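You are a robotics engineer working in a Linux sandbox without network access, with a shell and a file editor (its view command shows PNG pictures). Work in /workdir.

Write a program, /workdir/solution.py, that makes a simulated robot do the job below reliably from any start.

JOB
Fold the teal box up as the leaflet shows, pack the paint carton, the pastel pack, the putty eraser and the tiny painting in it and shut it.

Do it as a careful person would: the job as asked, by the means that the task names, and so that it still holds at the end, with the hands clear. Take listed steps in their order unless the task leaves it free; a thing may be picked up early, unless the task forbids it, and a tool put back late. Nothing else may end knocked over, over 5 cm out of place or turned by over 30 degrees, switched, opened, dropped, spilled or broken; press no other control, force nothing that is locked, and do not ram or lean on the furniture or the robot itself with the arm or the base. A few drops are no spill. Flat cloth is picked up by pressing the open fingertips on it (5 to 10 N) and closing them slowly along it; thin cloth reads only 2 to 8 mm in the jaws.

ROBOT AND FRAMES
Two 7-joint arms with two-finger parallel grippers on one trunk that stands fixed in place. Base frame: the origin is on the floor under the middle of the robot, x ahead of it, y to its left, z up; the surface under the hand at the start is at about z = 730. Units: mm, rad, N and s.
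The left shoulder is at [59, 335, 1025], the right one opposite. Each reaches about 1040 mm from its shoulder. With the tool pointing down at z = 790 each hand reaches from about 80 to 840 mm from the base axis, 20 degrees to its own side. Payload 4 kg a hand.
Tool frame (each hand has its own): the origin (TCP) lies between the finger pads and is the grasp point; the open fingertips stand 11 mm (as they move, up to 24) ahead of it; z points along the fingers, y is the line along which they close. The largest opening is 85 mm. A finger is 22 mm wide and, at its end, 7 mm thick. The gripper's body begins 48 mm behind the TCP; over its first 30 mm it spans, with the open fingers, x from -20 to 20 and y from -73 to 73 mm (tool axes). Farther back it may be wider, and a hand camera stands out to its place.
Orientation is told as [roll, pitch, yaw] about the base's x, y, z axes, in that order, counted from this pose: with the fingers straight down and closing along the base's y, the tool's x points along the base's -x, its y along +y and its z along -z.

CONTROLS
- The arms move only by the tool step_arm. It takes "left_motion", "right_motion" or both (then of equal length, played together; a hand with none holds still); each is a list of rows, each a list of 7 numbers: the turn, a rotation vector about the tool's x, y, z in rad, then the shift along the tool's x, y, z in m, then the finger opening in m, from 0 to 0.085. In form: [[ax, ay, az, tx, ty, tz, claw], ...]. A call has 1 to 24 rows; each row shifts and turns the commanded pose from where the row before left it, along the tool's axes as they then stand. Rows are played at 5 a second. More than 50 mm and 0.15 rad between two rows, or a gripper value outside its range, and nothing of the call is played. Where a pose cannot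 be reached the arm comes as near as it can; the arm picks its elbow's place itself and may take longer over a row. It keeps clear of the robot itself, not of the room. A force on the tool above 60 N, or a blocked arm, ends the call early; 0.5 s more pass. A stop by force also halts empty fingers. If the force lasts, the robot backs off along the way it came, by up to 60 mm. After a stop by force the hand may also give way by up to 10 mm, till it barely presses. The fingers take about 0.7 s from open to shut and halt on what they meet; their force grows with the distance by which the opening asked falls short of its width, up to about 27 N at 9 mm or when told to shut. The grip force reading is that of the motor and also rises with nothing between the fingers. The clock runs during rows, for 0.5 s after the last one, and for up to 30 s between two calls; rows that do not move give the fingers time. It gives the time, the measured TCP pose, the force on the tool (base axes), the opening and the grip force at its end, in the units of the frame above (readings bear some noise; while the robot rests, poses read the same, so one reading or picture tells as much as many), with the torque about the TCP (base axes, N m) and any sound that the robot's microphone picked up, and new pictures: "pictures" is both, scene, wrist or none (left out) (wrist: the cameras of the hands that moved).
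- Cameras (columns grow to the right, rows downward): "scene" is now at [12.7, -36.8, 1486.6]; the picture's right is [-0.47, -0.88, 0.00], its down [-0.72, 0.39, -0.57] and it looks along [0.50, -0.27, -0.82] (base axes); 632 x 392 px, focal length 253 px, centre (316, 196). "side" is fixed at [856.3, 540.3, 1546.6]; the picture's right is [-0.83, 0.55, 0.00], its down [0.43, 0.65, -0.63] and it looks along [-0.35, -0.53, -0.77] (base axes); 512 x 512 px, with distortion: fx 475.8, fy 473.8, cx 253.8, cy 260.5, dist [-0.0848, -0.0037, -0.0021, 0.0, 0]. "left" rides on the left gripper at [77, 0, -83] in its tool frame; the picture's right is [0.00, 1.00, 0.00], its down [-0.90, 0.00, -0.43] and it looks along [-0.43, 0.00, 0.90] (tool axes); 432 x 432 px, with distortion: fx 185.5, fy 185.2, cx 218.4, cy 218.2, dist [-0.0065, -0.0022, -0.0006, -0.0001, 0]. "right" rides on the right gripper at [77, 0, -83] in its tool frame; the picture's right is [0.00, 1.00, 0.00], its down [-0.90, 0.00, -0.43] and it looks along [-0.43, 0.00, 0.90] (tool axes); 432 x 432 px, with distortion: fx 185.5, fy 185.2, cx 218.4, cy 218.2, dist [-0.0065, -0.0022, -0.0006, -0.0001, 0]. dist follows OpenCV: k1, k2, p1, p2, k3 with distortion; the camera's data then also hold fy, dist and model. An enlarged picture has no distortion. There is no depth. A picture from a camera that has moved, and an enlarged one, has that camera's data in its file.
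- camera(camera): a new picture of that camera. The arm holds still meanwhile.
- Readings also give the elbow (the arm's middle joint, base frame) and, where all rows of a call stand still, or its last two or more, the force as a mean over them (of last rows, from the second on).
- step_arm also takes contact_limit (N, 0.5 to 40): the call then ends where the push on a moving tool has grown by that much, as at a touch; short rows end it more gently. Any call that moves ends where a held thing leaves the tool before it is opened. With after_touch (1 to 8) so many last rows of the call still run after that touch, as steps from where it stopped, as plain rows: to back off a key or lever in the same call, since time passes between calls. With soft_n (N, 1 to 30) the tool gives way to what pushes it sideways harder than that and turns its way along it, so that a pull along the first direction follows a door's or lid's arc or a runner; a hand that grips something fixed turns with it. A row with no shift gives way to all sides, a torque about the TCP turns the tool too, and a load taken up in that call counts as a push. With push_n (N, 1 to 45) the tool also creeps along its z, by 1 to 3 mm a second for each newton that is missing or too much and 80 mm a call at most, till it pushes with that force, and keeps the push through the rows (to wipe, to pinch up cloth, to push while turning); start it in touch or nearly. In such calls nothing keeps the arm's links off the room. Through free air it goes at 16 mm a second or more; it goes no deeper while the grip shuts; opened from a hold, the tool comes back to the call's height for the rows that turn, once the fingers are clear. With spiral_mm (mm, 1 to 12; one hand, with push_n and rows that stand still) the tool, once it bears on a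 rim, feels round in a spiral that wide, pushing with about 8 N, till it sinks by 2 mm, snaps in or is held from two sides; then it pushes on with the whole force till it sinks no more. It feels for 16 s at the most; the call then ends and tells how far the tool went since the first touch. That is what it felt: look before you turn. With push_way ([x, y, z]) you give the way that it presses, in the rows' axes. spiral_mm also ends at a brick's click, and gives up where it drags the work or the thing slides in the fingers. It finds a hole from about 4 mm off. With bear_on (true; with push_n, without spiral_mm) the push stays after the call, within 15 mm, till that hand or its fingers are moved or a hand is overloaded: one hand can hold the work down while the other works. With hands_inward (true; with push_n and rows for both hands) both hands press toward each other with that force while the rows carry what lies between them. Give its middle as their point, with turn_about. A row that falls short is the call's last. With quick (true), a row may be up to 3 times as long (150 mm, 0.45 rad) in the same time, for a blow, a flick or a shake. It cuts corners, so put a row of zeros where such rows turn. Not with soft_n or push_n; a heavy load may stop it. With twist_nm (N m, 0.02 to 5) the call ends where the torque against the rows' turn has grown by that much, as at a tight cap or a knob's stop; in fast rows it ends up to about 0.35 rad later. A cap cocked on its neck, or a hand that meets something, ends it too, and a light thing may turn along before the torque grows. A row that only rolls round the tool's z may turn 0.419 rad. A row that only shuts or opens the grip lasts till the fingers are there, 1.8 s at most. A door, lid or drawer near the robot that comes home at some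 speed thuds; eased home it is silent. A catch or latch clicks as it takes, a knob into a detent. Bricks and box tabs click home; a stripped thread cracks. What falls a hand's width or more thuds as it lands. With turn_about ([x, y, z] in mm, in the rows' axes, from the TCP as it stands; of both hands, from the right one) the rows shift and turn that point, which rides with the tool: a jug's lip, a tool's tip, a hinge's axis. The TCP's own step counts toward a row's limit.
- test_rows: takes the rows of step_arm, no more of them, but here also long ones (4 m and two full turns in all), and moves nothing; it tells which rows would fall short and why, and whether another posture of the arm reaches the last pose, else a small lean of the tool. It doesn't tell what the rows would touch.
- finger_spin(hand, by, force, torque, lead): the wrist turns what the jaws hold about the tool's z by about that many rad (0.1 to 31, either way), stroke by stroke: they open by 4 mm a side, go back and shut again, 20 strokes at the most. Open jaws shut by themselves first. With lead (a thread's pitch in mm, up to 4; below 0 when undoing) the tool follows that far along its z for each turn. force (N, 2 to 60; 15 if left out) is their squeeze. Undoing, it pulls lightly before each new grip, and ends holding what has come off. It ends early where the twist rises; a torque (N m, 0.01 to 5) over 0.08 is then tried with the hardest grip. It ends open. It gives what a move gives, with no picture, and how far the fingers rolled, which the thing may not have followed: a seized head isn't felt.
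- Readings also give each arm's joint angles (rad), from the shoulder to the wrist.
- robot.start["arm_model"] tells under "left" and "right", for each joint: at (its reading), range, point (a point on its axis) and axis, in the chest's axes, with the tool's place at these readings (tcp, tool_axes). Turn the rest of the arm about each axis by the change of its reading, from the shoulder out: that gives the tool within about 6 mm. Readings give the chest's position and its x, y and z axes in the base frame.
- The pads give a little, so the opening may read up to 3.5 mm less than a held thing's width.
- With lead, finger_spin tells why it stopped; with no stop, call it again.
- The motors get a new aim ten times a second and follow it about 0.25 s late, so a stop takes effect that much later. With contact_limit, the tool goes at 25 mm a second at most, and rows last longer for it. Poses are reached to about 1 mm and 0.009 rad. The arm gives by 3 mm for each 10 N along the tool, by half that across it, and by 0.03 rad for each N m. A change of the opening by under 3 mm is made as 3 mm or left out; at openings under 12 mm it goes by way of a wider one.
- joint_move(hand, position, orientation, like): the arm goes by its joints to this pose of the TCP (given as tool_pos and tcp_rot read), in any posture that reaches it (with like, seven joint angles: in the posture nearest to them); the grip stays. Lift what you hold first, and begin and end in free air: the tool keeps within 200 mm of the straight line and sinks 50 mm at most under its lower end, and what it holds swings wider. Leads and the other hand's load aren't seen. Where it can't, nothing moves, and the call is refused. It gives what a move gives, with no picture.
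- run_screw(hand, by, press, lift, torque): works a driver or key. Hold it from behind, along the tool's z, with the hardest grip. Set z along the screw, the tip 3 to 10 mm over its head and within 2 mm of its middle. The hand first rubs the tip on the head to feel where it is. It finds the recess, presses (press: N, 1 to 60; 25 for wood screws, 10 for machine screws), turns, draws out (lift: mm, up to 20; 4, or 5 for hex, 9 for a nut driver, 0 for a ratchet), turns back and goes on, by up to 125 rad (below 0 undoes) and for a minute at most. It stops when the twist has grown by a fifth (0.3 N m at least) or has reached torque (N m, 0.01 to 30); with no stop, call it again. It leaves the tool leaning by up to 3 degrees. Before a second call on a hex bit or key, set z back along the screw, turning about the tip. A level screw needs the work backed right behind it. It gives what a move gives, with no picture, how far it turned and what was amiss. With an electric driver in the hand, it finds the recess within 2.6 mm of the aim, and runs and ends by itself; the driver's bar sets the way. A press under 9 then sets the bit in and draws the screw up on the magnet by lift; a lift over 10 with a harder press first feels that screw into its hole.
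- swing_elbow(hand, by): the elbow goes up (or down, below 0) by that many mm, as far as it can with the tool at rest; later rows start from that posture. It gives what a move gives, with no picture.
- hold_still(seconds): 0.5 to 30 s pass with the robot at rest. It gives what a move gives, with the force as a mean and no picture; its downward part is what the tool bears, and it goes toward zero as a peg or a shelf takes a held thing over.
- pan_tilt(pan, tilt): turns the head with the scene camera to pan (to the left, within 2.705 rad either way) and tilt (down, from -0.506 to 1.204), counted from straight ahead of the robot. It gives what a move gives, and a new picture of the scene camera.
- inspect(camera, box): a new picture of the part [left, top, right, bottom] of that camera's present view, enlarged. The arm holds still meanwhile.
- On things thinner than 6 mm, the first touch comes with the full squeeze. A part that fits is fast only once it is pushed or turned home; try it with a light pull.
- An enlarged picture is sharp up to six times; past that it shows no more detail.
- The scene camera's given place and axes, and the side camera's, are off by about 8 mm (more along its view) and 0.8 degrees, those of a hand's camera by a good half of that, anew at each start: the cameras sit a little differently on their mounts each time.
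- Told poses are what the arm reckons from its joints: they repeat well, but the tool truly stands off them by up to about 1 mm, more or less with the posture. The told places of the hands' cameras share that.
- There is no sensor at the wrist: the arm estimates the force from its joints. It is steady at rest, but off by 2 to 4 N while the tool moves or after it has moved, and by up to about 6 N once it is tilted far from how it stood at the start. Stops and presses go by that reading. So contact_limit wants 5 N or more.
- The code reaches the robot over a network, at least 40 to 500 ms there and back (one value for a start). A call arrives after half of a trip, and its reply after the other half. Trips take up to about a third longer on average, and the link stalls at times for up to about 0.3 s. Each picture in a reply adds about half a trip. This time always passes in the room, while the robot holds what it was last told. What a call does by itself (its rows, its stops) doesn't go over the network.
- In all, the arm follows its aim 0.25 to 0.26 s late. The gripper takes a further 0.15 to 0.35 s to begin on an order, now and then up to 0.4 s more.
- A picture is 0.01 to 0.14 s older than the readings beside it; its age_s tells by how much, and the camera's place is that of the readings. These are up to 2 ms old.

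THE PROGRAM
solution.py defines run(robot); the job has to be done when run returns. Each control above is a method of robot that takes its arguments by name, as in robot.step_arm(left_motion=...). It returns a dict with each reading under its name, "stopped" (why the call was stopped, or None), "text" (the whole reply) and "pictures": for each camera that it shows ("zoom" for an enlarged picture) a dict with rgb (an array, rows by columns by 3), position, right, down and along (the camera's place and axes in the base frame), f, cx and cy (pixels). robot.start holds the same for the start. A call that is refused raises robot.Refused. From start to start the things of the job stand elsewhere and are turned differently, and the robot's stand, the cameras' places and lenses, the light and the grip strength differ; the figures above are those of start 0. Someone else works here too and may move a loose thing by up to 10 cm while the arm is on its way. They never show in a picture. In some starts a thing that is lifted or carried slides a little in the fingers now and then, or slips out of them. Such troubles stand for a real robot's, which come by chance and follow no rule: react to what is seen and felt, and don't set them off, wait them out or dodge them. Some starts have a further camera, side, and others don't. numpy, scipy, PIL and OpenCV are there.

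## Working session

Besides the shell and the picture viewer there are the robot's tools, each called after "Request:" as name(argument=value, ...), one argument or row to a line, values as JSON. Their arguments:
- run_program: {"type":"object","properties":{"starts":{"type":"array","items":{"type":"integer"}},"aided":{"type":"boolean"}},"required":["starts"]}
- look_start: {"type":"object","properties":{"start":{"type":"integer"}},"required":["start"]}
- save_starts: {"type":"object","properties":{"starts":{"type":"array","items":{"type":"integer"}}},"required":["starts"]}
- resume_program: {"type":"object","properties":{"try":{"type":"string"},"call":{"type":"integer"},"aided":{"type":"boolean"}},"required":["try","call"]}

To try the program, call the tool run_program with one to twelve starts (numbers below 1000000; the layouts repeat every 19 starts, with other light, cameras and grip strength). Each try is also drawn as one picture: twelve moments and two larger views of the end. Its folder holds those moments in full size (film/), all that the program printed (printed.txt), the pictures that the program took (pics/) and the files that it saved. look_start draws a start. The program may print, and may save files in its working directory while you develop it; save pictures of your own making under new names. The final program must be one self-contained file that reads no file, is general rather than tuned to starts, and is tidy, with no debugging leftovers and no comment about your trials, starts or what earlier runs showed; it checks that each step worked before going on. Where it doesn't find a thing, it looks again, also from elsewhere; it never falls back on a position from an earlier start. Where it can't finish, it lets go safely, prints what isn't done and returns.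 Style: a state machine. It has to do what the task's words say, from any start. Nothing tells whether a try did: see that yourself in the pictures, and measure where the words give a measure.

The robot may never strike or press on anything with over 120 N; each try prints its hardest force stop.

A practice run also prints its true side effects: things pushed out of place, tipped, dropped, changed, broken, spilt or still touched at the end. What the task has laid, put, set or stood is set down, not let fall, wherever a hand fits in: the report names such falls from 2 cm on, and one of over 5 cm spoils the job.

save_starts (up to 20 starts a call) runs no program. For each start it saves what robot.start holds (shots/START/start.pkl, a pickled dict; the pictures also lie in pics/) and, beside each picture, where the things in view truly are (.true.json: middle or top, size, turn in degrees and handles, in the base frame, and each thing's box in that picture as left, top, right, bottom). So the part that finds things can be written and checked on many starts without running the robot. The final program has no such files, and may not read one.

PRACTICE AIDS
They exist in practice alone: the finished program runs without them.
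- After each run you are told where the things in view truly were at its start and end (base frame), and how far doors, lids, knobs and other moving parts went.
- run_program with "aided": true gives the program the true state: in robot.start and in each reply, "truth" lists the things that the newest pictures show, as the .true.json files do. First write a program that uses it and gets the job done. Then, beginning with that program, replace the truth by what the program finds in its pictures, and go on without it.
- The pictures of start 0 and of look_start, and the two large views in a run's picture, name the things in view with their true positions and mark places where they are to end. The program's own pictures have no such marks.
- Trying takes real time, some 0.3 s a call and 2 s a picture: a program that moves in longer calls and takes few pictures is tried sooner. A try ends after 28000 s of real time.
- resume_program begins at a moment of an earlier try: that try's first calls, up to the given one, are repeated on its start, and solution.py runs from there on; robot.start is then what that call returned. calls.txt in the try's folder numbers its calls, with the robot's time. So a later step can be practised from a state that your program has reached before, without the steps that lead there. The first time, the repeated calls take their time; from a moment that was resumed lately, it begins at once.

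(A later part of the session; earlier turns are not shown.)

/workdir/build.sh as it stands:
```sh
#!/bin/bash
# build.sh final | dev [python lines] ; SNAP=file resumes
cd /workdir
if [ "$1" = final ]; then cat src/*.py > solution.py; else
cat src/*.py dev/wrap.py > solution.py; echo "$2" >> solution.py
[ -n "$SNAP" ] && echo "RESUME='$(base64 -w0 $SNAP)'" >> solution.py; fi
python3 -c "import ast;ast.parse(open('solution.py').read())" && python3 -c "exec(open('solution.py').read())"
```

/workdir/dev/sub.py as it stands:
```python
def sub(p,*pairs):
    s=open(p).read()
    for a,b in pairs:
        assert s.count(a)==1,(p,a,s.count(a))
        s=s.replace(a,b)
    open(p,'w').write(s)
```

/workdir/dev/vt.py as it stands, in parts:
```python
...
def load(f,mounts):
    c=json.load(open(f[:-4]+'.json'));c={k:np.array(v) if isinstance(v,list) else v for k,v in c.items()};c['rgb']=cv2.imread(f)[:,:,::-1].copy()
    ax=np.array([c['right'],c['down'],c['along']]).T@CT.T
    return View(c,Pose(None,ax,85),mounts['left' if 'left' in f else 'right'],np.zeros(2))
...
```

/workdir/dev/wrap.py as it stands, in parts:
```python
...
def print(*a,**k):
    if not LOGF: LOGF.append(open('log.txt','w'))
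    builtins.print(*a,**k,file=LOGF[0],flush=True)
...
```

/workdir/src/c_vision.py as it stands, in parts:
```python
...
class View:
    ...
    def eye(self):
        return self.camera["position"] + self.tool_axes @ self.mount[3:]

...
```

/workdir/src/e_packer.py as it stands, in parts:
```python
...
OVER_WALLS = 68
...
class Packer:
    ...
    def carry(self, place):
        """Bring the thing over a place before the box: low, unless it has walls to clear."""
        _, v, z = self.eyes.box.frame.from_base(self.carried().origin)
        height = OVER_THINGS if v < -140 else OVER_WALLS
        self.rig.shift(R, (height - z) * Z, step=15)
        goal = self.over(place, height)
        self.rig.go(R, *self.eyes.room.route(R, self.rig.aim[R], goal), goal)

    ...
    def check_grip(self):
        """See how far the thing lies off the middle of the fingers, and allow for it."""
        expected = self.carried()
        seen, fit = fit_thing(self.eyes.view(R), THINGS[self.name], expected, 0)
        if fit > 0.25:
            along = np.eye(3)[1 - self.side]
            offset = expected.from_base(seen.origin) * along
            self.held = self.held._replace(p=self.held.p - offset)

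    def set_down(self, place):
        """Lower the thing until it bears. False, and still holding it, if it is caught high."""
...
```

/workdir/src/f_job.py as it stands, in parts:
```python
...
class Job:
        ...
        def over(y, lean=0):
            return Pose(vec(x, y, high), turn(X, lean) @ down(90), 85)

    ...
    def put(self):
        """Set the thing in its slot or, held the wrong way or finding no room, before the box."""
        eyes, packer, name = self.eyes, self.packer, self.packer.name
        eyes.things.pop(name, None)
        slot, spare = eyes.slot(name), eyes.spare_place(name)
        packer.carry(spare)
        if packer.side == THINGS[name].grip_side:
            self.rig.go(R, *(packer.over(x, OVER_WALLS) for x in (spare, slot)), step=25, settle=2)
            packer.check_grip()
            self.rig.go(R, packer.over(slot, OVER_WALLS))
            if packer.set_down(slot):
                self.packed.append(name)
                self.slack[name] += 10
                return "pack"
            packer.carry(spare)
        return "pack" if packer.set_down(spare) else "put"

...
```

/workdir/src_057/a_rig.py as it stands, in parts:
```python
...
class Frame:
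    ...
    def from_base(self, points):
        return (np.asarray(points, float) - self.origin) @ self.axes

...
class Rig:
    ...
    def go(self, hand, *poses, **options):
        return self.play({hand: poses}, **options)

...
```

View /workdir/pics/t13.png

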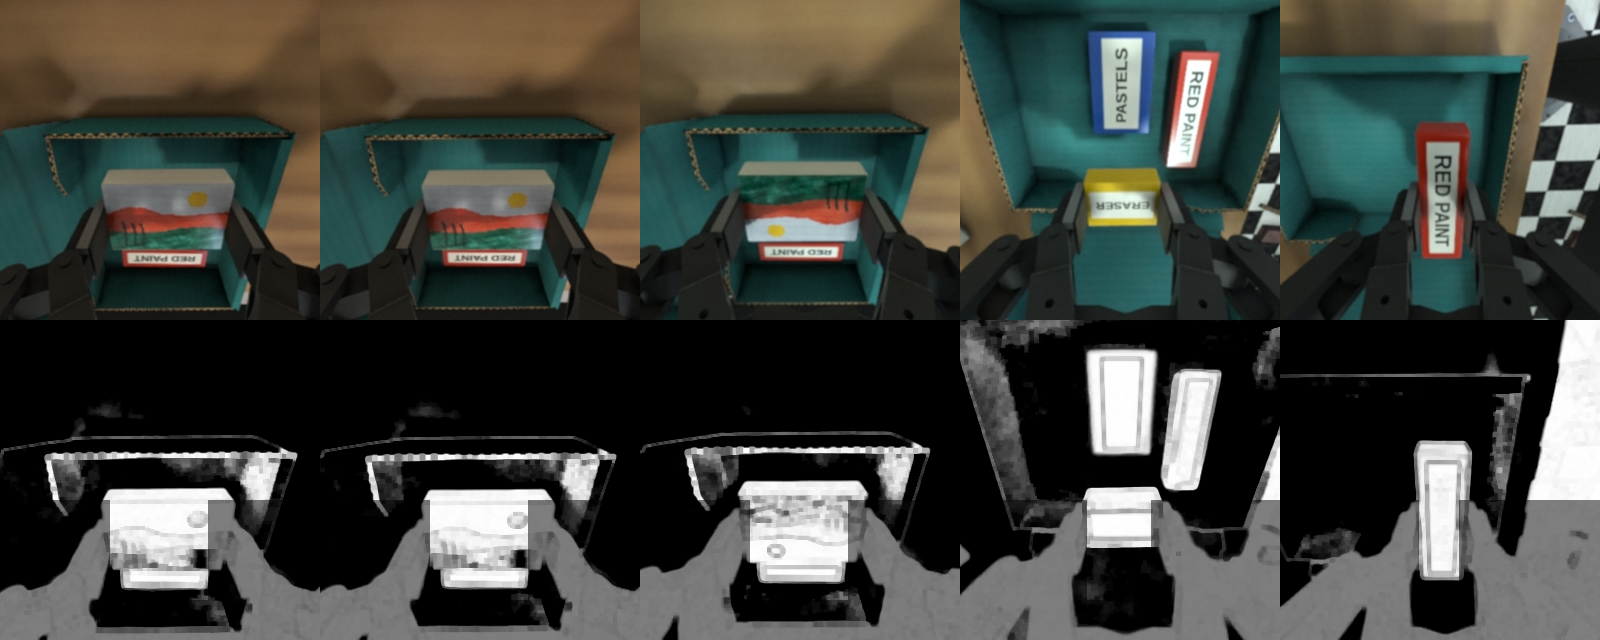

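```bash
cd /workdir; python3 - <<'EOF'
exec(open('dev/sub.py').read())
sub('src/e_packer.py',
('''        if fit > 0.25:
            along = np.eye(3)[1 - self.side]
            offset = expected.from_base(seen.origin) * along
            self.held = self.held._replace(p=self.held.p - offset)
''','''        offset = expected.from_base(seen.origin)
        if fit > 0.25 and abs(offset[self.side]) < 7:
            self.held = self.held._replace(p=self.held.p - offset * np.eye(3)[1 - self.side])
'''),
("self.rig.aim[R], goal), goal)","self.rig.aim[R], goal), goal, settle=2)"))
sub('src/f_job.py',
('''            self.rig.go(R, *(packer.over(x, OVER_WALLS) for x in (spare, slot)), step=25, settle=2)
            packer.check_grip()
            self.rig.go(R, packer.over(slot, OVER_WALLS))
''','''            packer.check_grip()
            self.rig.go(R, *(packer.over(x, OVER_WALLS) for x in (spare, slot)), step=25, settle=2)
'''))
EOF
ls runs/061_start39 | grep pack | head -3; SNAP=$(ls runs/061_start39/*_pack.bin | head -1) ./build.sh dev
```

```text
snap_0357_pack.bin
snap_0373_pack.bin
snap_0389_pack.bin
```

Request:
resume_program(
  try="061_start39",
  call=357,
  aided=true,
)

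```text
start 39: the program ran to its end; ended at 1134 s after 98 calls; force stops 0; side effects: none; picture: runs/062_start39/film.png
truly, at the start (base frame, mm): teal box middle [501.0, 121.0, 731.0], turned 147.0 degrees; paint carton middle [511.0, -327.0, 740.0], turned 153.0 degrees; teal box inside top [500.0, 120.0, 733.0], turned 147.0 degrees; pastel pack middle [509.0, -236.0, 739.0], turned -37.0 degrees; putty eraser middle [564.0, -136.0, 738.0], turned 138.0 degrees; tiny painting middle [748.0, -311.0, 738.0], turned -100.0 degrees; teal box front wall middle [559.0, 210.0, 731.0], turned to -0.0 degrees (shut 90.0, open 0.0); teal box wall top middle [573.0, 233.0, 731.0], turned to -0.0 degrees (shut 90.0, open 0.0); teal box inner wall middle [588.0, 256.0, 731.0], turned to -0.0 degrees (shut 90.0, open 0.0); teal box right side middle [396.0, 189.0, 731.0], turned to 0.0 degrees (shut 90.0, open 0.0); teal box left side middle [607.0, 53.0, 731.0], turned to 0.0 degrees (shut 90.0, open 0.0); teal box left lid wing middle [485.0, -117.0, 731.0], turned to 0.0 degrees (shut 90.0, open 0.0); teal box right front ear middle [454.0, 280.0, 731.0], turned to -0.0 degrees (shut 90.0, open 0.0); teal box back wall middle [444.0, 32.0, 731.0], turned to -0.0 degrees (shut 90.0, open 0.0); teal box left front ear middle [665.0, 144.0, 731.0], turned to -0.0 degrees (shut 90.0, open 0.0); teal box lid flap middle [338.0, -133.0, 731.0], turned to 0.0 degrees (shut 90.0, open 0.0)
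truly, at the end (base frame, mm): teal box middle [462.0, 93.0, 731.0], turned 0.0 degrees; paint carton middle [408.0, 92.0, 743.0], turned 89.0 degrees; teal box inside top [462.0, 95.0, 733.0], turned 0.0 degrees; pastel pack middle [465.0, 68.0, 742.0], turned -90.0 degrees; putty eraser middle [465.0, 130.0, 741.0], turned 179.0 degrees; tiny painting middle [524.0, 93.0, 741.0], turned -91.0 degrees; teal box wall top middle [461.0, 14.0, 780.0], turned to 87.5 degrees (shut 90.0, open 0.0); teal box front wall middle [461.0, 11.0, 756.0], turned to 89.4 degrees (shut 90.0, open 0.0); teal box inner wall middle [461.0, 18.0, 756.0], turned to 91.8 degrees (shut 90.0, open 0.0); teal box lid flap middle [462.0, 23.0, 758.0], turned to 86.2 degrees (shut 90.0, open 0.0); teal box right front ear middle [534.0, 14.0, 756.0], turned to 89.6 degrees (shut 90.0, open 0.0); teal box left front ear middle [389.0, 15.0, 756.0], turned to 89.6 degrees (shut 90.0, open 0.0); teal box lid middle [462.0, 100.0, 778.0], turned to 93.4 degrees (shut 90.0, open 0.0); teal box right lid wing middle [558.0, 97.0, 760.0], turned to 92.1 degrees (shut 90.0, open 0.0); teal box left lid wing middle [366.0, 98.0, 760.0], turned to 93.8 degrees (shut 90.0, open 0.0); teal box right side middle [564.0, 93.0, 756.0], turned to 89.4 degrees (shut 90.0, open 0.0)
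truly, parts that move: teal box front wall turns from 90 (shut) to 0 (open) degrees: -0 at the start, -0.1 to 90.7 on the way, 89.4 at the end; teal box wall top turns from 90 (shut) to 0 (open) degrees: -0 at the start, -0 to 89.8 on the way, 87.5 at the end; teal box inner wall turns from 90 (shut) to 0 (open) degrees: -0 at the start, -0 to 124.9 on the way, 91.8 at the end; teal box right side turns from 90 (shut) to 0 (open) degrees: 0 at the start, -0.2 to 141.1 on the way, 89.4 at the end; teal box left side turns from 90 (shut) to 0 (open) degrees: 0 at the start, -0.2 to 147.3 on the way, 89.1 at the end; teal box left lid wing turns from 90 (shut) to 0 (open) degrees: 0 at the start, 0 to 157.9 on the way, 93.8 at the end; teal box right front ear turns from 90 (shut) to 0 (open) degrees: -0 at the start, -13.7 to 142.3 on the way, 89.6 at the end; teal box back wall turns from 90 (shut) to 0 (open) degrees: -0 at the start, -1.2 to 90.5 on the way, 87.4 at the end
END done #455 t1134 FW=89 WT=88 IW=92 RS=89 LS=89 LWg=94 RFE=90 BW=87 LFE=90 FL=86 LID=93 LBE=89 RBE=89 RWg=92 | survey1 place3 sides5 front_ears3 front_wall4 wall_top1 back_ears3 wings5 flap2 back_wall2 pack5 pick4 put4 shut1 | stops 0
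```

```bash
cd /workdir; grep -ho 'check_grip[^)]*) \[[^]]*\]' runs/062*/log.txt; cat > dev/t14.py <<'EOF'
import pickle,glob,sys,numpy as np
# who moved without being picked; jumps of the box between views
for f in sorted(glob.glob(sys.argv[1]+'/views.pkl')):
    ds=pickle.load(open(f,'rb'));out=[];first={};put=0;last=None
    for d in ds:
        put=put or d['state']=='put'
        for n,t in d['things'].items():
            c=np.array(t['centre']);first.setdefault(n,c)
            if np.linalg.norm(c-first[n])>8:
                if first[n][2]<741.5 and c[2]<741 and d['state']!='pack' and np.linalg.norm(c-first[n])<130: out.append(f"{n[:6]}@{d['call']}{d['state']} {np.linalg.norm(c-first[n]):.0f}")
                first[n]=c
        if d['true']:
            c=np.array(d['true'][:2])
            if last is not None and np.linalg.norm(c-last)>12 and d['state']!='place': out.append(f"BOX@{d['call']}{d['state']} {np.linalg.norm(c-last):.0f}")
            last=c
    if out: print(f.split('/')[1],*out[:8],sep=' | ')
EOF
python3 dev/t14.py 'runs/0[56]*'
```

```text
check_grip z40.1 w28.1 g34) [paint  q0.35 off[ 0.5 -1.5]
check_grip z39.7 w47.9 g33) [pastel q0.46 off[-0.5 -1.5]
check_grip z40.8 w44.9 g34) [putty  q0.45 off[-1.5  2.5]
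check_grip z39.9 w70.0 g34) [tiny p q0.46 off[-1.  -0.5]
051_start39 | BOX@307recover 18 | BOX@335recover 23 | BOX@404front_wall 46
051_start40 | BOX@430shut 13
054_start42 | BOX@166recover 12
054_start43 | BOX@122recover 13 | BOX@138recover 13 | BOX@154recover 12 | BOX@170recover 13 | BOX@202recover 12
054_start44 | BOX@200recover 27
057_start44 | BOX@279front_wall 47
058_start42 | BOX@328recover 13 | BOX@349recover 15 | BOX@370recover 15 | BOX@391recover 14 | BOX@412recover 13 | BOX@433recover 16
058_start43 | BOX@406recover 17 | BOX@427recover 15
058_start50 | BOX@319flap 17
061_start54 | BOX@436shut 14
```

```bash
cd /workdir; ./build.sh dev; rm -rf src_062; cp -r src src_062
```

```text
(no output)
```

Request:
run_program(
  starts=[99,100,106,107,51,97],
  aided=true,
)

```text
start 99: the program ran to its end; ended at 1082 s after 458 calls; force stops 0; side effects: none; picture: runs/063_start99/film.png
truly, at the start (base frame, mm): teal box middle [599.0, 22.0, 731.0], turned 12.0 degrees; paint carton middle [458.0, -424.0, 740.0], turned -99.0 degrees; teal box inside top [599.0, 23.0, 733.0], turned 12.0 degrees; pastel pack middle [464.0, -272.0, 739.0], turned 24.0 degrees; putty eraser middle [353.0, -44.0, 738.0], turned -130.0 degrees; tiny painting middle [599.0, -314.0, 738.0], turned 40.0 degrees; teal box left back ear middle [454.0, 98.0, 731.0], turned to 0.0 degrees (shut 90.0, open 0.0); teal box left side middle [476.0, -5.0, 731.0], turned to 0.0 degrees (shut 90.0, open 0.0); teal box left lid wing middle [442.0, 202.0, 731.0], turned to 0.0 degrees (shut 90.0, open 0.0); teal box left front ear middle [499.0, -110.0, 731.0], turned to -0.0 degrees (shut 90.0, open 0.0); teal box back wall middle [577.0, 125.0, 731.0],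 turned to -0.0 degrees (shut 90.0, open 0.0); teal box lid middle [556.0, 223.0, 731.0], turned to 0.0 degrees (shut 90.0, open 0.0); teal box inner wall middle [632.0, -135.0, 731.0], turned to 0.0 degrees (shut 90.0, open 0.0); teal box front wall middle [621.0, -82.0, 731.0], turned to -0.0 degrees (shut 90.0, open 0.0); teal box wall top middle [627.0, -109.0, 731.0], turned to -0.0 degrees (shut 90.0, open 0.0)
truly, at the end (base frame, mm): teal box middle [495.0, 130.0, 731.0], turned -1.0 degrees; paint carton middle [443.0, 130.0, 743.0], turned 89.0 degrees; teal box inside top [495.0, 132.0, 733.0], turned -1.0 degrees; pastel pack middle [501.0, 108.0, 742.0], turned -92.0 degrees; putty eraser middle [501.0, 169.0, 741.0], turned 180.0 degrees; tiny painting middle [557.0, 131.0, 741.0], turned 89.0 degrees; teal box wall top middle [494.0, 51.0, 780.0], turned to 86.6 degrees (shut 90.0, open 0.0); teal box front wall middle [494.0, 48.0, 756.0], turned to 89.4 degrees (shut 90.0, open 0.0); teal box inner wall middle [494.0, 55.0, 756.0], turned to 92.6 degrees (shut 90.0, open 0.0); teal box lid flap middle [494.0, 60.0, 756.0], turned to 85.8 degrees (shut 90.0, open 0.0); teal box right front ear middle [567.0, 50.0, 756.0], turned to 89.6 degrees (shut 90.0, open 0.0); teal box left front ear middle [422.0, 52.0, 756.0], turned to 89.6 degrees (shut 90.0, open 0.0); teal box lid middle [495.0, 137.0, 778.0], turned to 93.8 degrees (shut 90.0, open 0.0); teal box right side middle [597.0, 128.0, 756.0], turned to 89.4 degrees (shut 90.0, open 0.0); teal box right lid wing middle [592.0, 133.0, 759.0], turned to 92.4 degrees (shut 90.0, open 0.0); teal box left lid wing middle [400.0, 136.0, 759.0], turned to 94.4 degrees (shut 90.0, open 0.0)
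truly, parts that move: teal box left back ear turns from 90 (shut) to 0 (open) degrees: 0 at the start, -30.8 to 145.4 on the way, 89.4 at the end; teal box left side turns from 90 (shut) to 0 (open) degrees: 0 at the start, 0 to 147.3 on the way, 89.4 at the end; teal box left lid wing turns from 90 (shut) to 0 (open) degrees: 0 at the start, 0 to 158.8 on the way, 94.4 at the end; teal box left front ear turns from 90 (shut) to 0 (open) degrees: -0 at the start, -30.8 to 147.4 on the way, 89.6 at the end; teal box back wall turns from 90 (shut) to 0 (open) degrees: -0 at the start, -0.9 to 90.5 on the way, 87.5 at the end; teal box lid turns from 90 (shut) to 0 (open) degrees: 0 at the start, -0.5 to 93.8 on the way, 93.8 at the end; teal box inner wall turns from 90 (shut) to 0 (open) degrees: 0 at the start, 0 to 122.6 on the way, 92.6 at the end; teal box front wall turns from 90 (shut) to 0 (open) degrees: -0 at the start, -0.2 to 90.6 on the way, 89.4 at the end
END done #458 t1082 LBE=89 LS=89 LWg=95 LFE=90 BW=88 LID=94 IW=93 FW=89 WT=87 FL=86 RWg=92 RBE=89 RS=89 RFE=90 | survey1 place2 sides5 front_ears3 front_wall4 wall_top1 back_ears3 wings5 flap2 back_wall2 pack6 pick6 put4 shut1 | stops 2

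start 100: the program ran to its end; ended at 1093 s after 445 calls; force stops 0; side effects: none; picture: runs/063_start100/film.png
truly, at the start (base frame, mm): teal box middle [590.0, -10.0, 731.0], turned -4.0 degrees; paint carton middle [646.0, -317.0, 740.0], turned 36.0 degrees; teal box inside top [590.0, -8.0, 733.0], turned -4.0 degrees; pastel pack middle [550.0, -450.0, 739.0], turned 19.0 degrees; putty eraser middle [789.0, -275.0, 738.0], turned 154.0 degrees; tiny painting middle [781.0, -464.0, 738.0], turned -92.0 degrees; teal box left side middle [465.0, -2.0, 731.0], turned to 0.0 degrees (shut 90.0, open 0.0); teal box left back ear middle [471.0, 103.0, 731.0], turned to 0.0 degrees (shut 90.0, open 0.0); teal box left front ear middle [458.0, -109.0, 731.0], turned to -0.0 degrees (shut 90.0, open 0.0); teal box back wall middle [597.0, 96.0, 731.0], turned to -0.0 degrees (shut 90.0, open 0.0); teal box left lid wing middle [488.0, 206.0, 731.0], turned to 0.0 degrees (shut 90.0, open 0.0); teal box front wall middle [583.0, -116.0, 731.0], turned to -0.0 degrees (shut 90.0, open 0.0); teal box wall top middle [582.0, -143.0, 731.0], turned to -0.0 degrees (shut 90.0, open 0.0); teal box lid middle [603.0, 196.0, 731.0], turned to 0.0 degrees (shut 90.0, open 0.0); teal box inner wall middle [580.0, -170.0, 731.0], turned to 0.0 degrees (shut 90.0, open 0.0); teal box right side middle [715.0, -18.0, 731.0], turned to 0.0 degrees (shut 90.0, open 0.0)
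truly, at the end (base frame, mm): teal box middle [541.0, 62.0, 731.0], turned -2.0 degrees; paint carton middle [486.0, 62.0, 743.0], turned -92.0 degrees; teal box inside top [541.0, 64.0, 733.0], turned -2.0 degrees; pastel pack middle [542.0, 39.0, 742.0], turned -92.0 degrees; putty eraser middle [545.0, 100.0, 741.0], turned 178.0 degrees; tiny painting middle [603.0, 60.0, 741.0], turned -92.0 degrees; teal box wall top middle [539.0, -16.0, 780.0], turned to 86.3 degrees (shut 90.0, open 0.0); teal box front wall middle [539.0, -19.0, 756.0], turned to 89.4 degrees (shut 90.0, open 0.0); teal box inner wall middle [539.0, -12.0, 756.0], turned to 92.9 degrees (shut 90.0, open 0.0); teal box right front ear middle [611.0, -18.0, 756.0], turned to 89.6 degrees (shut 90.0, open 0.0); teal box lid flap middle [539.0, -8.0, 754.0], turned to 85.1 degrees (shut 90.0, open 0.0); teal box left front ear middle [466.0, -14.0, 756.0], turned to 89.6 degrees (shut 90.0, open 0.0); teal box lid middle [541.0, 69.0, 777.0], turned to 94.5 degrees (shut 90.0, open 0.0); teal box right side middle [643.0, 59.0, 756.0], turned to 89.5 degrees (shut 90.0, open 0.0); teal box right lid wing middle [637.0, 64.0, 758.0], turned to 93.7 degrees (shut 90.0, open 0.0); teal box left side middle [439.0, 66.0, 756.0], turned to 89.5 degrees (shut 90.0, open 0.0)
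truly, parts that move: teal box left side turns from 90 (shut) to 0 (open) degrees: 0 at the start, 0 to 146.7 on the way, 89.5 at the end; teal box left back ear turns from 90 (shut) to 0 (open) degrees: 0 at the start, -27.9 to 146.2 on the way, 89.5 at the end; teal box left front ear turns from 90 (shut) to 0 (open) degrees: -0 at the start, -27.9 to 147.2 on the way, 89.6 at the end; teal box back wall turns from 90 (shut) to 0 (open) degrees: -0 at the start, -1 to 90.5 on the way, 87.5 at the end; teal box left lid wing turns from 90 (shut) to 0 (open) degrees: 0 at the start, 0 to 157.9 on the way, 93.4 at the end; teal box front wall turns from 90 (shut) to 0 (open) degrees: -0 at the start, -0.2 to 90.6 on the way, 89.4 at the end; teal box wall top turns from 90 (shut) to 0 (open) degrees: -0 at the start, -0 to 89.7 on the way, 86.3 at the end; teal box lid turns from 90 (shut) to 0 (open) degrees: 0 at the start, -0.4 to 94.5 on the way, 94.5 at the end
END done #445 t1093 LS=89 LBE=89 LFE=90 BW=88 LWg=94 FW=89 WT=86 LID=94 IW=93 RS=90 FL=85 RWg=94 RBE=90 RFE=90 | survey1 place2 sides5 front_ears3 front_wall4 wall_top1 back_ears3 wings5 flap2 back_wall2 pack5 pick4 put4 shut1 | stops 1

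start 106: the program ran to its end; ended at 1060 s after 435 calls; force stops 0; side effects: none; picture: runs/063_start106/film.png
truly, at the start (base frame, mm): teal box middle [397.0, 15.0, 731.0], turned -2.0 degrees; paint carton middle [353.0, -354.0, 740.0], turned -177.0 degrees; teal box inside top [397.0, 17.0, 733.0], turned -2.0 degrees; pastel pack middle [300.0, -237.0, 739.0], turned 62.0 degrees; putty eraser middle [406.0, -223.0, 738.0], turned -170.0 degrees; tiny painting middle [624.0, -404.0, 738.0], turned 60.0 degrees; box leaflet middle [679.0, -93.0, 863.0], turned -94.0 degrees; teal box right side middle [523.0, 10.0, 731.0], turned to 0.0 degrees (shut 90.0, open 0.0); teal box right front ear middle [518.0, -97.0, 731.0], turned to -0.0 degrees (shut 90.0, open 0.0); teal box right back ear middle [526.0, 115.0, 731.0], turned to 0.0 degrees (shut 90.0, open 0.0); teal box front wall middle [393.0, -91.0, 731.0], turned to -0.0 degrees (shut 90.0, open 0.0); teal box wall top middle [392.0, -118.0, 731.0], turned to -0.0 degrees (shut 90.0, open 0.0); teal box back wall middle [401.0, 121.0, 731.0], turned to -0.0 degrees (shut 90.0, open 0.0); teal box inner wall middle [391.0, -145.0, 731.0], turned to -0.0 degrees (shut 90.0, open 0.0); teal box right lid wing middle [520.0, 220.0, 731.0], turned to 0.0 degrees (shut 90.0, open 0.0); teal box lid middle [405.0, 221.0, 731.0], turned to 0.0 degrees (shut 90.0, open 0.0)
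truly, at the end (base frame, mm): teal box middle [362.0, 20.0, 731.0], turned -1.0 degrees; paint carton middle [311.0, 18.0, 743.0], turned 89.0 degrees; teal box inside top [362.0, 22.0, 733.0], turned -1.0 degrees; pastel pack middle [367.0, -3.0, 742.0], turned 89.0 degrees; putty eraser middle [367.0, 58.0, 741.0], turned 179.0 degrees; tiny painting middle [426.0, 19.0, 741.0], turned 89.0 degrees; teal box wall top middle [361.0, -58.0, 780.0], turned to 86.7 degrees (shut 90.0, open 0.0); teal box front wall middle [361.0, -62.0, 756.0], turned to 89.4 degrees (shut 90.0, open 0.0); teal box inner wall middle [362.0, -54.0, 756.0], turned to 92.5 degrees (shut 90.0, open 0.0); teal box lid flap middle [362.0, -50.0, 757.0], turned to 86.1 degrees (shut 90.0, open 0.0); teal box right front ear middle [434.0, -59.0, 756.0], turned to 89.6 degrees (shut 90.0, open 0.0); teal box left front ear middle [289.0, -57.0, 756.0], turned to 89.6 degrees (shut 90.0, open 0.0); teal box lid middle [362.0, 27.0, 778.0], turned to 93.5 degrees (shut 90.0, open 0.0); teal box right lid wing middle [458.0, 24.0, 760.0], turned to 93.3 degrees (shut 90.0, open 0.0); teal box right side middle [464.0, 19.0, 756.0], turned to 89.4 degrees (shut 90.0, open 0.0); teal box left lid wing middle [266.0, 26.0, 760.0], turned to 91.7 degrees (shut 90.0, open 0.0)
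truly, parts that move: teal box right side turns from 90 (shut) to 0 (open) degrees: 0 at the start, 0 to 142 on the way, 89.4 at the end; teal box right front ear turns from 90 (shut) to 0 (open) degrees: -0 at the start, -16.7 to 146.1 on the way, 89.6 at the end; teal box right back ear turns from 90 (shut) to 0 (open) degrees: 0 at the start, -16.7 to 147.3 on the way, 89.4 at the end; teal box front wall turns from 90 (shut) to 0 (open) degrees: -0 at the start, -0.1 to 90.6 on the way, 89.4 at the end; teal box wall top turns from 90 (shut) to 0 (open) degrees: -0 at the start, -0 to 90.4 on the way, 86.7 at the end; teal box back wall turns from 90 (shut) to 0 (open) degrees: -0 at the start, -1.3 to 90.5 on the way, 87.4 at the end; teal box inner wall turns from 90 (shut) to 0 (open) degrees: -0 at the start, -0 to 122.5 on the way, 92.5 at the end; teal box right lid wing turns from 90 (shut) to 0 (open) degrees: 0 at the start, 0 to 157.1 on the way, 93.3 at the end
END done #435 t1060 RS=89 RFE=90 RBE=89 FW=89 WT=87 BW=87 IW=92 RWg=93 LID=94 FL=86 LWg=92 LBE=89 LS=89 LFE=90 | survey1 place2 sides5 front_ears3 front_wall4 wall_top1 back_ears3 wings6 flap2 back_wall2 pack5 pick4 put4 shut1 | stops 0

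start 107: the program ran to its end; ended at 1129 s after 449 calls; force stops 0; side effects: none; picture: runs/063_start107/film.png
truly, at the start (base frame, mm): teal box middle [488.0, 55.0, 731.0], turned 36.0 degrees; paint carton middle [444.0, -352.0, 740.0], turned 66.0 degrees; teal box inside top [487.0, 56.0, 733.0], turned 36.0 degrees; pastel pack middle [637.0, -286.0, 739.0], turned -89.0 degrees; putty eraser middle [371.0, -162.0, 738.0], turned 95.0 degrees; tiny painting middle [467.0, -244.0, 738.0], turned -116.0 degrees; teal box back wall middle [425.0, 140.0, 731.0], turned to -0.0 degrees (shut 90.0, open 0.0); teal box left side middle [387.0, -20.0, 731.0], turned to 0.0 degrees (shut 90.0, open 0.0); teal box front wall middle [551.0, -31.0, 731.0], turned to -0.0 degrees (shut 90.0, open 0.0); teal box left back ear middle [324.0, 65.0, 731.0], turned to 0.0 degrees (shut 90.0, open 0.0); teal box right side middle [589.0, 129.0, 731.0], turned to 0.0 degrees (shut 90.0, open 0.0); teal box wall top middle [567.0, -53.0, 731.0], turned to -0.0 degrees (shut 90.0, open 0.0); teal box left front ear middle [451.0, -106.0, 731.0], turned to -0.0 degrees (shut 90.0, open 0.0); teal box right back ear middle [526.0, 214.0, 731.0], turned to 0.0 degrees (shut 90.0, open 0.0); teal box inner wall middle [583.0, -74.0, 731.0], turned to -0.0 degrees (shut 90.0, open 0.0); teal box lid middle [365.0, 220.0, 731.0], turned to -0.0 degrees (shut 90.0, open 0.0)
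truly, at the end (base frame, mm): teal box middle [451.0, 43.0, 731.0], turned 0.0 degrees; paint carton middle [397.0, 41.0, 743.0], turned 89.0 degrees; teal box inside top [451.0, 45.0, 733.0], turned 0.0 degrees; pastel pack middle [454.0, 22.0, 742.0], turned -91.0 degrees; putty eraser middle [454.0, 83.0, 741.0], turned 0.0 degrees; tiny painting middle [512.0, 44.0, 741.0], turned -90.0 degrees; teal box wall top middle [451.0, -35.0, 780.0], turned to 87.5 degrees (shut 90.0, open 0.0); teal box front wall middle [451.0, -39.0, 756.0], turned to 89.4 degrees (shut 90.0, open 0.0); teal box inner wall middle [451.0, -31.0, 756.0], turned to 91.6 degrees (shut 90.0, open 0.0); teal box lid flap middle [451.0, -27.0, 758.0], turned to 86.3 degrees (shut 90.0, open 0.0); teal box right front ear middle [523.0, -36.0, 756.0], turned to 89.6 degrees (shut 90.0, open 0.0); teal box left front ear middle [378.0, -35.0, 756.0], turned to 89.6 degrees (shut 90.0, open 0.0); teal box lid middle [451.0, 50.0, 778.0], turned to 93.3 degrees (shut 90.0, open 0.0); teal box right lid wing middle [547.0, 47.0, 760.0], turned to 92.4 degrees (shut 90.0, open 0.0); teal box right side middle [553.0, 43.0, 756.0], turned to 89.3 degrees (shut 90.0, open 0.0); teal box left lid wing middle [355.0, 48.0, 760.0], turned to 92.0 degrees (shut 90.0, open 0.0)
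truly, parts that move: teal box back wall turns from 90 (shut) to 0 (open) degrees: -0 at the start, -1.2 to 90.6 on the way, 87.4 at the end; teal box left side turns from 90 (shut) to 0 (open) degrees: 0 at the start, -0.2 to 145.5 on the way, 89.3 at the end; teal box front wall turns from 90 (shut) to 0 (open) degrees: -0 at the start, -0.1 to 90.6 on the way, 89.4 at the end; teal box left back ear turns from 90 (shut) to 0 (open) degrees: 0 at the start, -26.3 to 148.2 on the way, 89.4 at the end; teal box right side turns from 90 (shut) to 0 (open) degrees: 0 at the start, -0.2 to 143.7 on the way, 89.3 at the end; teal box wall top turns from 90 (shut) to 0 (open) degrees: -0 at the start, -0 to 89.5 on the way, 87.5 at the end; teal box left front ear turns from 90 (shut) to 0 (open) degrees: -0 at the start, -26.3 to 146.8 on the way, 89.6 at the end; teal box right back ear turns from 90 (shut) to 0 (open) degrees: 0 at the start, -21.2 to 146.5 on the way, 89.4 at the end
END done #449 t1129 BW=87 LS=89 FW=89 LBE=89 RS=89 WT=88 LFE=90 RBE=89 IW=92 LID=93 RWg=92 FL=86 LWg=93 RFE=90 | survey1 place3 sides5 front_ears3 front_wall4 wall_top1 back_ears3 wings5 flap2 back_wall2 pack5 pick4 put4 shut1 | stops 0

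start 51: the program ran to its end; ended at 1038 s after 451 calls; force stops 0; side effects: none; picture: runs/063_start51/film.png
truly, at the start (base frame, mm): teal box middle [458.0, -63.0, 731.0], turned -29.0 degrees; paint carton middle [364.0, -449.0, 740.0], turned 101.0 degrees; teal box inside top [459.0, -62.0, 733.0], turned -29.0 degrees; pastel pack middle [460.0, -322.0, 739.0], turned 39.0 degrees; putty eraser middle [719.0, -386.0, 738.0], turned -30.0 degrees; tiny painting middle [569.0, -321.0, 738.0], turned 41.0 degrees; teal box left side middle [348.0, -3.0, 731.0], turned to 0.0 degrees (shut 90.0, open 0.0); teal box left front ear middle [296.0, -97.0, 731.0], turned to -0.0 degrees (shut 90.0, open 0.0); teal box front wall middle [407.0, -156.0, 731.0], turned to -0.0 degrees (shut 90.0, open 0.0); teal box wall top middle [394.0, -180.0, 731.0], turned to -0.0 degrees (shut 90.0, open 0.0); teal box left back ear middle [398.0, 89.0, 731.0], turned to 0.0 degrees (shut 90.0, open 0.0); teal box back wall middle [509.0, 30.0, 731.0], turned to -0.0 degrees (shut 90.0, open 0.0); teal box inner wall middle [381.0, -204.0, 731.0], turned to -0.0 degrees (shut 90.0, open 0.0); teal box right front ear middle [517.0, -218.0, 731.0], turned to -0.0 degrees (shut 90.0, open 0.0); teal box right side middle [568.0, -123.0, 731.0], turned to 0.0 degrees (shut 90.0, open 0.0); teal box left lid wing middle [457.0, 176.0, 731.0], turned to 0.0 degrees (shut 90.0, open 0.0)
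truly, at the end (base frame, mm): teal box middle [457.0, 40.0, 731.0], turned -1.0 degrees; paint carton middle [402.0, 41.0, 743.0], turned -92.0 degrees; teal box inside top [457.0, 42.0, 733.0], turned -1.0 degrees; pastel pack middle [458.0, 19.0, 742.0], turned -91.0 degrees; putty eraser middle [461.0, 81.0, 741.0], turned -1.0 degrees; tiny painting middle [517.0, 40.0, 741.0], turned 89.0 degrees; teal box wall top middle [455.0, -38.0, 780.0], turned to 87.0 degrees (shut 90.0, open 0.0); teal box front wall middle [455.0, -42.0, 756.0], turned to 89.4 degrees (shut 90.0, open 0.0); teal box inner wall middle [455.0, -35.0, 756.0], turned to 92.1 degrees (shut 90.0, open 0.0); teal box lid flap middle [455.0, -30.0, 757.0], turned to 86.1 degrees (shut 90.0, open 0.0); teal box right front ear middle [528.0, -40.0, 756.0], turned to 89.6 degrees (shut 90.0, open 0.0); teal box left front ear middle [383.0, -37.0, 756.0], turned to 89.6 degrees (shut 90.0, open 0.0); teal box lid middle [457.0, 47.0, 778.0], turned to 93.6 degrees (shut 90.0, open 0.0); teal box right lid wing middle [553.0, 43.0, 760.0], turned to 93.3 degrees (shut 90.0, open 0.0); teal box right side middle [558.0, 38.0, 756.0], turned to 89.4 degrees (shut 90.0, open 0.0); teal box left lid wing middle [361.0, 46.0, 760.0], turned to 93.1 degrees (shut 90.0, open 0.0)
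truly, parts that move: teal box left side turns from 90 (shut) to 0 (open) degrees: 0 at the start, 0 to 146.6 on the way, 89.1 at the end; teal box left front ear turns from 90 (shut) to 0 (open) degrees: -0 at the start, -27.9 to 147.9 on the way, 89.6 at the end; teal box front wall turns from 90 (shut) to 0 (open) degrees: -0 at the start, -0.1 to 90.6 on the way, 89.4 at the end; teal box wall top turns from 90 (shut) to 0 (open) degrees: -0 at the start, -0 to 89.6 on the way, 87 at the end; teal box left back ear turns from 90 (shut) to 0 (open) degrees: 0 at the start, -27.9 to 146.1 on the way, 89.4 at the end; teal box back wall turns from 90 (shut) to 0 (open) degrees: -0 at the start, -1.2 to 90.6 on the way, 87.4 at the end; teal box inner wall turns from 90 (shut) to 0 (open) degrees: -0 at the start, -0 to 124.3 on the way, 92.1 at the end; teal box right front ear turns from 90 (shut) to 0 (open) degrees: -0 at the start, -20.9 to 141.9 on the way, 89.6 at the end
END done #451 t1038 LS=89 LFE=90 FW=89 WT=87 LBE=89 BW=87 IW=92 RFE=90 RS=89 LWg=94 FL=86 LID=94 RBE=89 RWg=93 | survey1 place2 sides5 front_ears3 front_wall4 wall_top1 back_ears3 wings5 flap2 back_wall2 pack5 pick4 put4 shut1 | stops 0

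start 97: the program ran to its end; ended at 1055 s after 450 calls; force stops 0; side effects: none; picture: runs/063_start97/film.png
truly, at the start (base frame, mm): teal box middle [421.0, -7.0, 731.0], turned 25.0 degrees; paint carton middle [366.0, -389.0, 740.0], turned 125.0 degrees; teal box inside top [420.0, -5.0, 733.0], turned 25.0 degrees; pastel pack middle [494.0, -445.0, 739.0], turned 76.0 degrees; putty eraser middle [522.0, -294.0, 738.0], turned -139.0 degrees; tiny painting middle [671.0, -291.0, 738.0], turned -116.0 degrees; box leaflet middle [723.0, 19.0, 863.0], turned -84.0 degrees; teal box right side middle [535.0, 47.0, 731.0], turned to 0.0 degrees (shut 90.0, open 0.0); teal box right front ear middle [581.0, -50.0, 731.0], turned to -0.0 degrees (shut 90.0, open 0.0); teal box front wall middle [466.0, -102.0, 731.0], turned to -0.0 degrees (shut 90.0, open 0.0); teal box wall top middle [478.0, -127.0, 731.0], turned to -0.0 degrees (shut 90.0, open 0.0); teal box inner wall middle [490.0, -151.0, 731.0], turned to -0.0 degrees (shut 90.0, open 0.0); teal box right back ear middle [489.0, 142.0, 731.0], turned to 0.0 degrees (shut 90.0, open 0.0); teal box back wall middle [376.0, 89.0, 731.0], turned to -0.0 degrees (shut 90.0, open 0.0); teal box left front ear middle [354.0, -158.0, 731.0], turned to -0.0 degrees (shut 90.0, open 0.0); teal box left side middle [308.0, -61.0, 731.0], turned to 0.0 degrees (shut 90.0, open 0.0)
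truly, at the end (base frame, mm): teal box middle [405.0, -25.0, 731.0], turned -1.0 degrees; paint carton middle [353.0, -27.0, 743.0], turned 88.0 degrees; teal box inside top [405.0, -23.0, 733.0], turned -1.0 degrees; pastel pack middle [409.0, -49.0, 742.0], turned 89.0 degrees; putty eraser middle [412.0, 13.0, 741.0], turned 178.0 degrees; tiny painting middle [467.0, -27.0, 741.0], turned -91.0 degrees; teal box wall top middle [403.0, -104.0, 780.0], turned to 87.9 degrees (shut 90.0, open 0.0); teal box front wall middle [403.0, -107.0, 756.0], turned to 89.4 degrees (shut 90.0, open 0.0); teal box inner wall middle [404.0, -100.0, 756.0], turned to 91.4 degrees (shut 90.0, open 0.0); teal box lid flap middle [404.0, -95.0, 757.0], turned to 86.1 degrees (shut 90.0, open 0.0); teal box right front ear middle [476.0, -105.0, 756.0], turned to 89.6 degrees (shut 90.0, open 0.0); teal box left front ear middle [331.0, -102.0, 756.0], turned to 89.6 degrees (shut 90.0, open 0.0); teal box lid middle [405.0, -18.0, 778.0], turned to 93.4 degrees (shut 90.0, open 0.0); teal box right lid wing middle [502.0, -23.0, 760.0], turned to 91.2 degrees (shut 90.0, open 0.0); teal box right side middle [507.0, -27.0, 756.0], turned to 89.4 degrees (shut 90.0, open 0.0); teal box left lid wing middle [309.0, -19.0, 760.0], turned to 93.4 degrees (shut 90.0, open 0.0)
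truly, parts that move: teal box right side turns from 90 (shut) to 0 (open) degrees: 0 at the start, 0 to 141 on the way, 89.4 at the end; teal box right front ear turns from 90 (shut) to 0 (open) degrees: -0 at the start, -13.4 to 143.6 on the way, 89.6 at the end; teal box front wall turns from 90 (shut) to 0 (open) degrees: -0 at the start, -0.2 to 90.6 on the way, 89.4 at the end; teal box wall top turns from 90 (shut) to 0 (open) degrees: -0 at the start, -0 to 90.5 on the way, 87.9 at the end; teal box inner wall turns from 90 (shut) to 0 (open) degrees: -0 at the start, -0 to 124.5 on the way, 91.4 at the end; teal box right back ear turns from 90 (shut) to 0 (open) degrees: 0 at the start, -13.4 to 148.1 on the way, 89.4 at the end; teal box back wall turns from 90 (shut) to 0 (open) degrees: -0 at the start, -1.4 to 90.5 on the way, 87.4 at the end; teal box left front ear turns from 90 (shut) to 0 (open) degrees: -0 at the start, -29.1 to 145.6 on the way, 89.6 at the end
END done #450 t1055 RS=89 RFE=90 FW=89 WT=88 IW=91 RBE=89 BW=87 LFE=90 LS=89 RWg=91 FL=86 LID=93 LWg=94 LBE=89 | survey1 place3 sides5 front_ears3 front_wall4 wall_top1 back_ears3 wings5 flap2 back_wall2 pack5 pick4 put4 shut1 | stops 0
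```

```bash
cd /workdir; for r in 99 100; do grep -B3 -A3 'STOP' runs/063_start$r/log.txt | grep -v '^$' | sed 's/mv .*| BW/BW/' | cut -c1-190; echo; done; python3 dev/t14.py 'runs/063*'; grep -h 'NOTE' runs/06*/log.txt | sed 's/[0-9.]\+/N/g' | cut -c1-130 | sort | uniq -c | sort -rn | head; python3 -c "
from PIL import Image
im=Image.open('runs/063_start106/film.png');print(im.size);im.thumbnail((1500,1500));im.save('pics/f106.png')"
```

```text
  #259 sh 0.99 mv [-0.3  0.2] err [0.9 0.4] 0.0 | RWg=93 | RWg 92/93
== wings #259 t636
  #266 sh 0.87 mv [-0.  -2.5] err [0.5 0.7] -0.4 |  |
   STOP 268 stopped in row 11 (right hand): the arm was blocked; the commanded pose is now the measured one
  #271 sh 0.87 mv [0.4 3.6] err [-0.7  0.5] -0.4 |  |
   lift (4.3,0.1 F1,0) (0.0,0.2 F7,3) (-0.0,0.3 F13,2) (-0.1,0.5 F17,4) (-1.8,0.5 F17,1) (-3.0,0.6 F17,-1) (-4.4,0.3 F18,2) (-5.3,0.5 F18,-0) (-36.1,33.6 F6,0)
--
== wings #293 t711
== flap #293 t711
  #300 sh 0.81 mv [-0.6 -2.7] err [0.2 0.4] -0.3 |  |
   STOP 302 stopped in row 11 (right hand): the arm was blocked; the commanded pose is now the measured one
  #305 sh 0.69 mv [1.9 3.9] err [0.5 0.5] -0.2 |  |
   lift (4.5,0.1 F-1,2) (-1.9,0.1 F4,2) (-2.4,0.3 F9,2) (-3.0,0.0 F12,2) (-3.4,0.1 F17,2) (-41.7,39.4 F5,16)

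== wings #289 t725
== flap #289 t725
  #296 sh 0.88 mv [-1.2 -3.1] err [1.  0.5] 0.0 |  |
   STOP 298 stopped in row 11 (right hand): the arm was blocked; the commanded pose is now the measured one
  #301 sh 0.80 mv [0.6 3.3] err [0.  0.7] -0.1 |  |
   lift (5.1,0.1 F0,4) (-1.8,-0.2 F4,5) (-2.5,0.1 F8,3) (-2.8,0.1 F12,2) (-3.3,0.2 F16,4) (-4.0,0.1 F18,3) (-41.8,38.9 F5,20)

063_start107 | BOX@428shut 14
063_start51 | BOX@430shut 13
     16    NOTE N heard: click, click
(1280, 1000)
```

View /workdir/pics/f106.png

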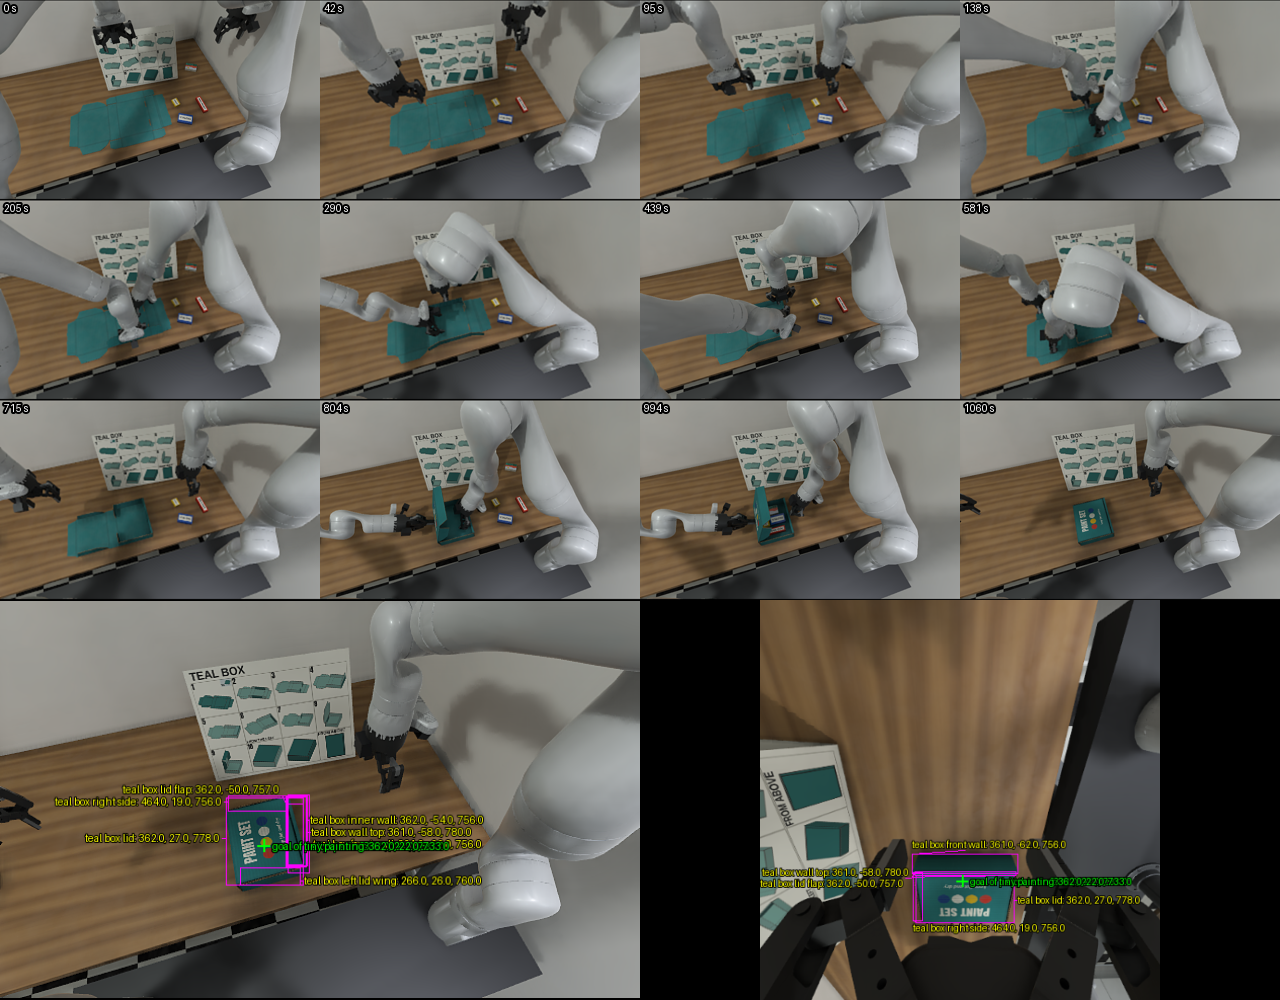

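```bash
cd /workdir
for r in runs/06[013]*; do grep -E 'click|roll_front|seat_front|press_front' $r/log.txt | awk '{printf "%s %s ", $1,$2}'; echo; done | sort | head -16 | cut -c1-80; sed -n '/== pack/,/== shut/p' runs/063_start99/log.txt | grep -E '== (pick|put)' | cut -c1-170 | head -5
```

```text
roll_front #164 NOTE 172 seat_front #177 press_front #187 
roll_front #175 NOTE 182 seat_front #188 press_front #198 
roll_front #175 NOTE 184 seat_front #188 press_front #198 
roll_front #176 NOTE 184 seat_front #189 press_front #199 
roll_front #176 NOTE 185 seat_front #189 press_front #199 
roll_front #177 NOTE 187 seat_front #190 press_front #200 
roll_front #178 NOTE 187 seat_front #191 press_front #201 
roll_front #178 NOTE 188 seat_front #191 press_front #201 
roll_front #180 NOTE 190 seat_front #194 press_front #204 
roll_front #184 NOTE 194 seat_front #197 press_front #207 
roll_front #185 NOTE 193 seat_front #198 press_front #208 
roll_front #185 NOTE 195 seat_front #198 press_front #208 
roll_front #187 NOTE 197 seat_front #200 press_front #210 
roll_front #193 NOTE 201 seat_front #206 press_front #216 
roll_front #194 NOTE 202 seat_front #207 press_front #217 
roll_front #194 NOTE 204 seat_front #208 press_front #218 
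== pick #351 t842 <paint  q0.77 e[-0.7 -2.1] 0>
== put #356 t855 (check_grip z41.6 w27.9 g30) [paint  q0.38 off[-1.5  1. ] e[ 1.5 -0.6] 0] (leave z9.2 w27.9 g30)
== pick #367 t880 <tiny p q0.92 e[-1.  -0.5] -0> <pastel q0.92 e[-0.1 -2.7] 0>
== put #372 t892 (check_grip z41.1 w47.9 g30) [pastel q0.43 off[-1.  1.] e[ 1.7 -0.8] -0] (leave z8.9 w47.9 g30)
== pick #382 t913 <putty  q0.80 e[-1.5 -0.6] -0> (leave z4.4 w34.7 g0)
```

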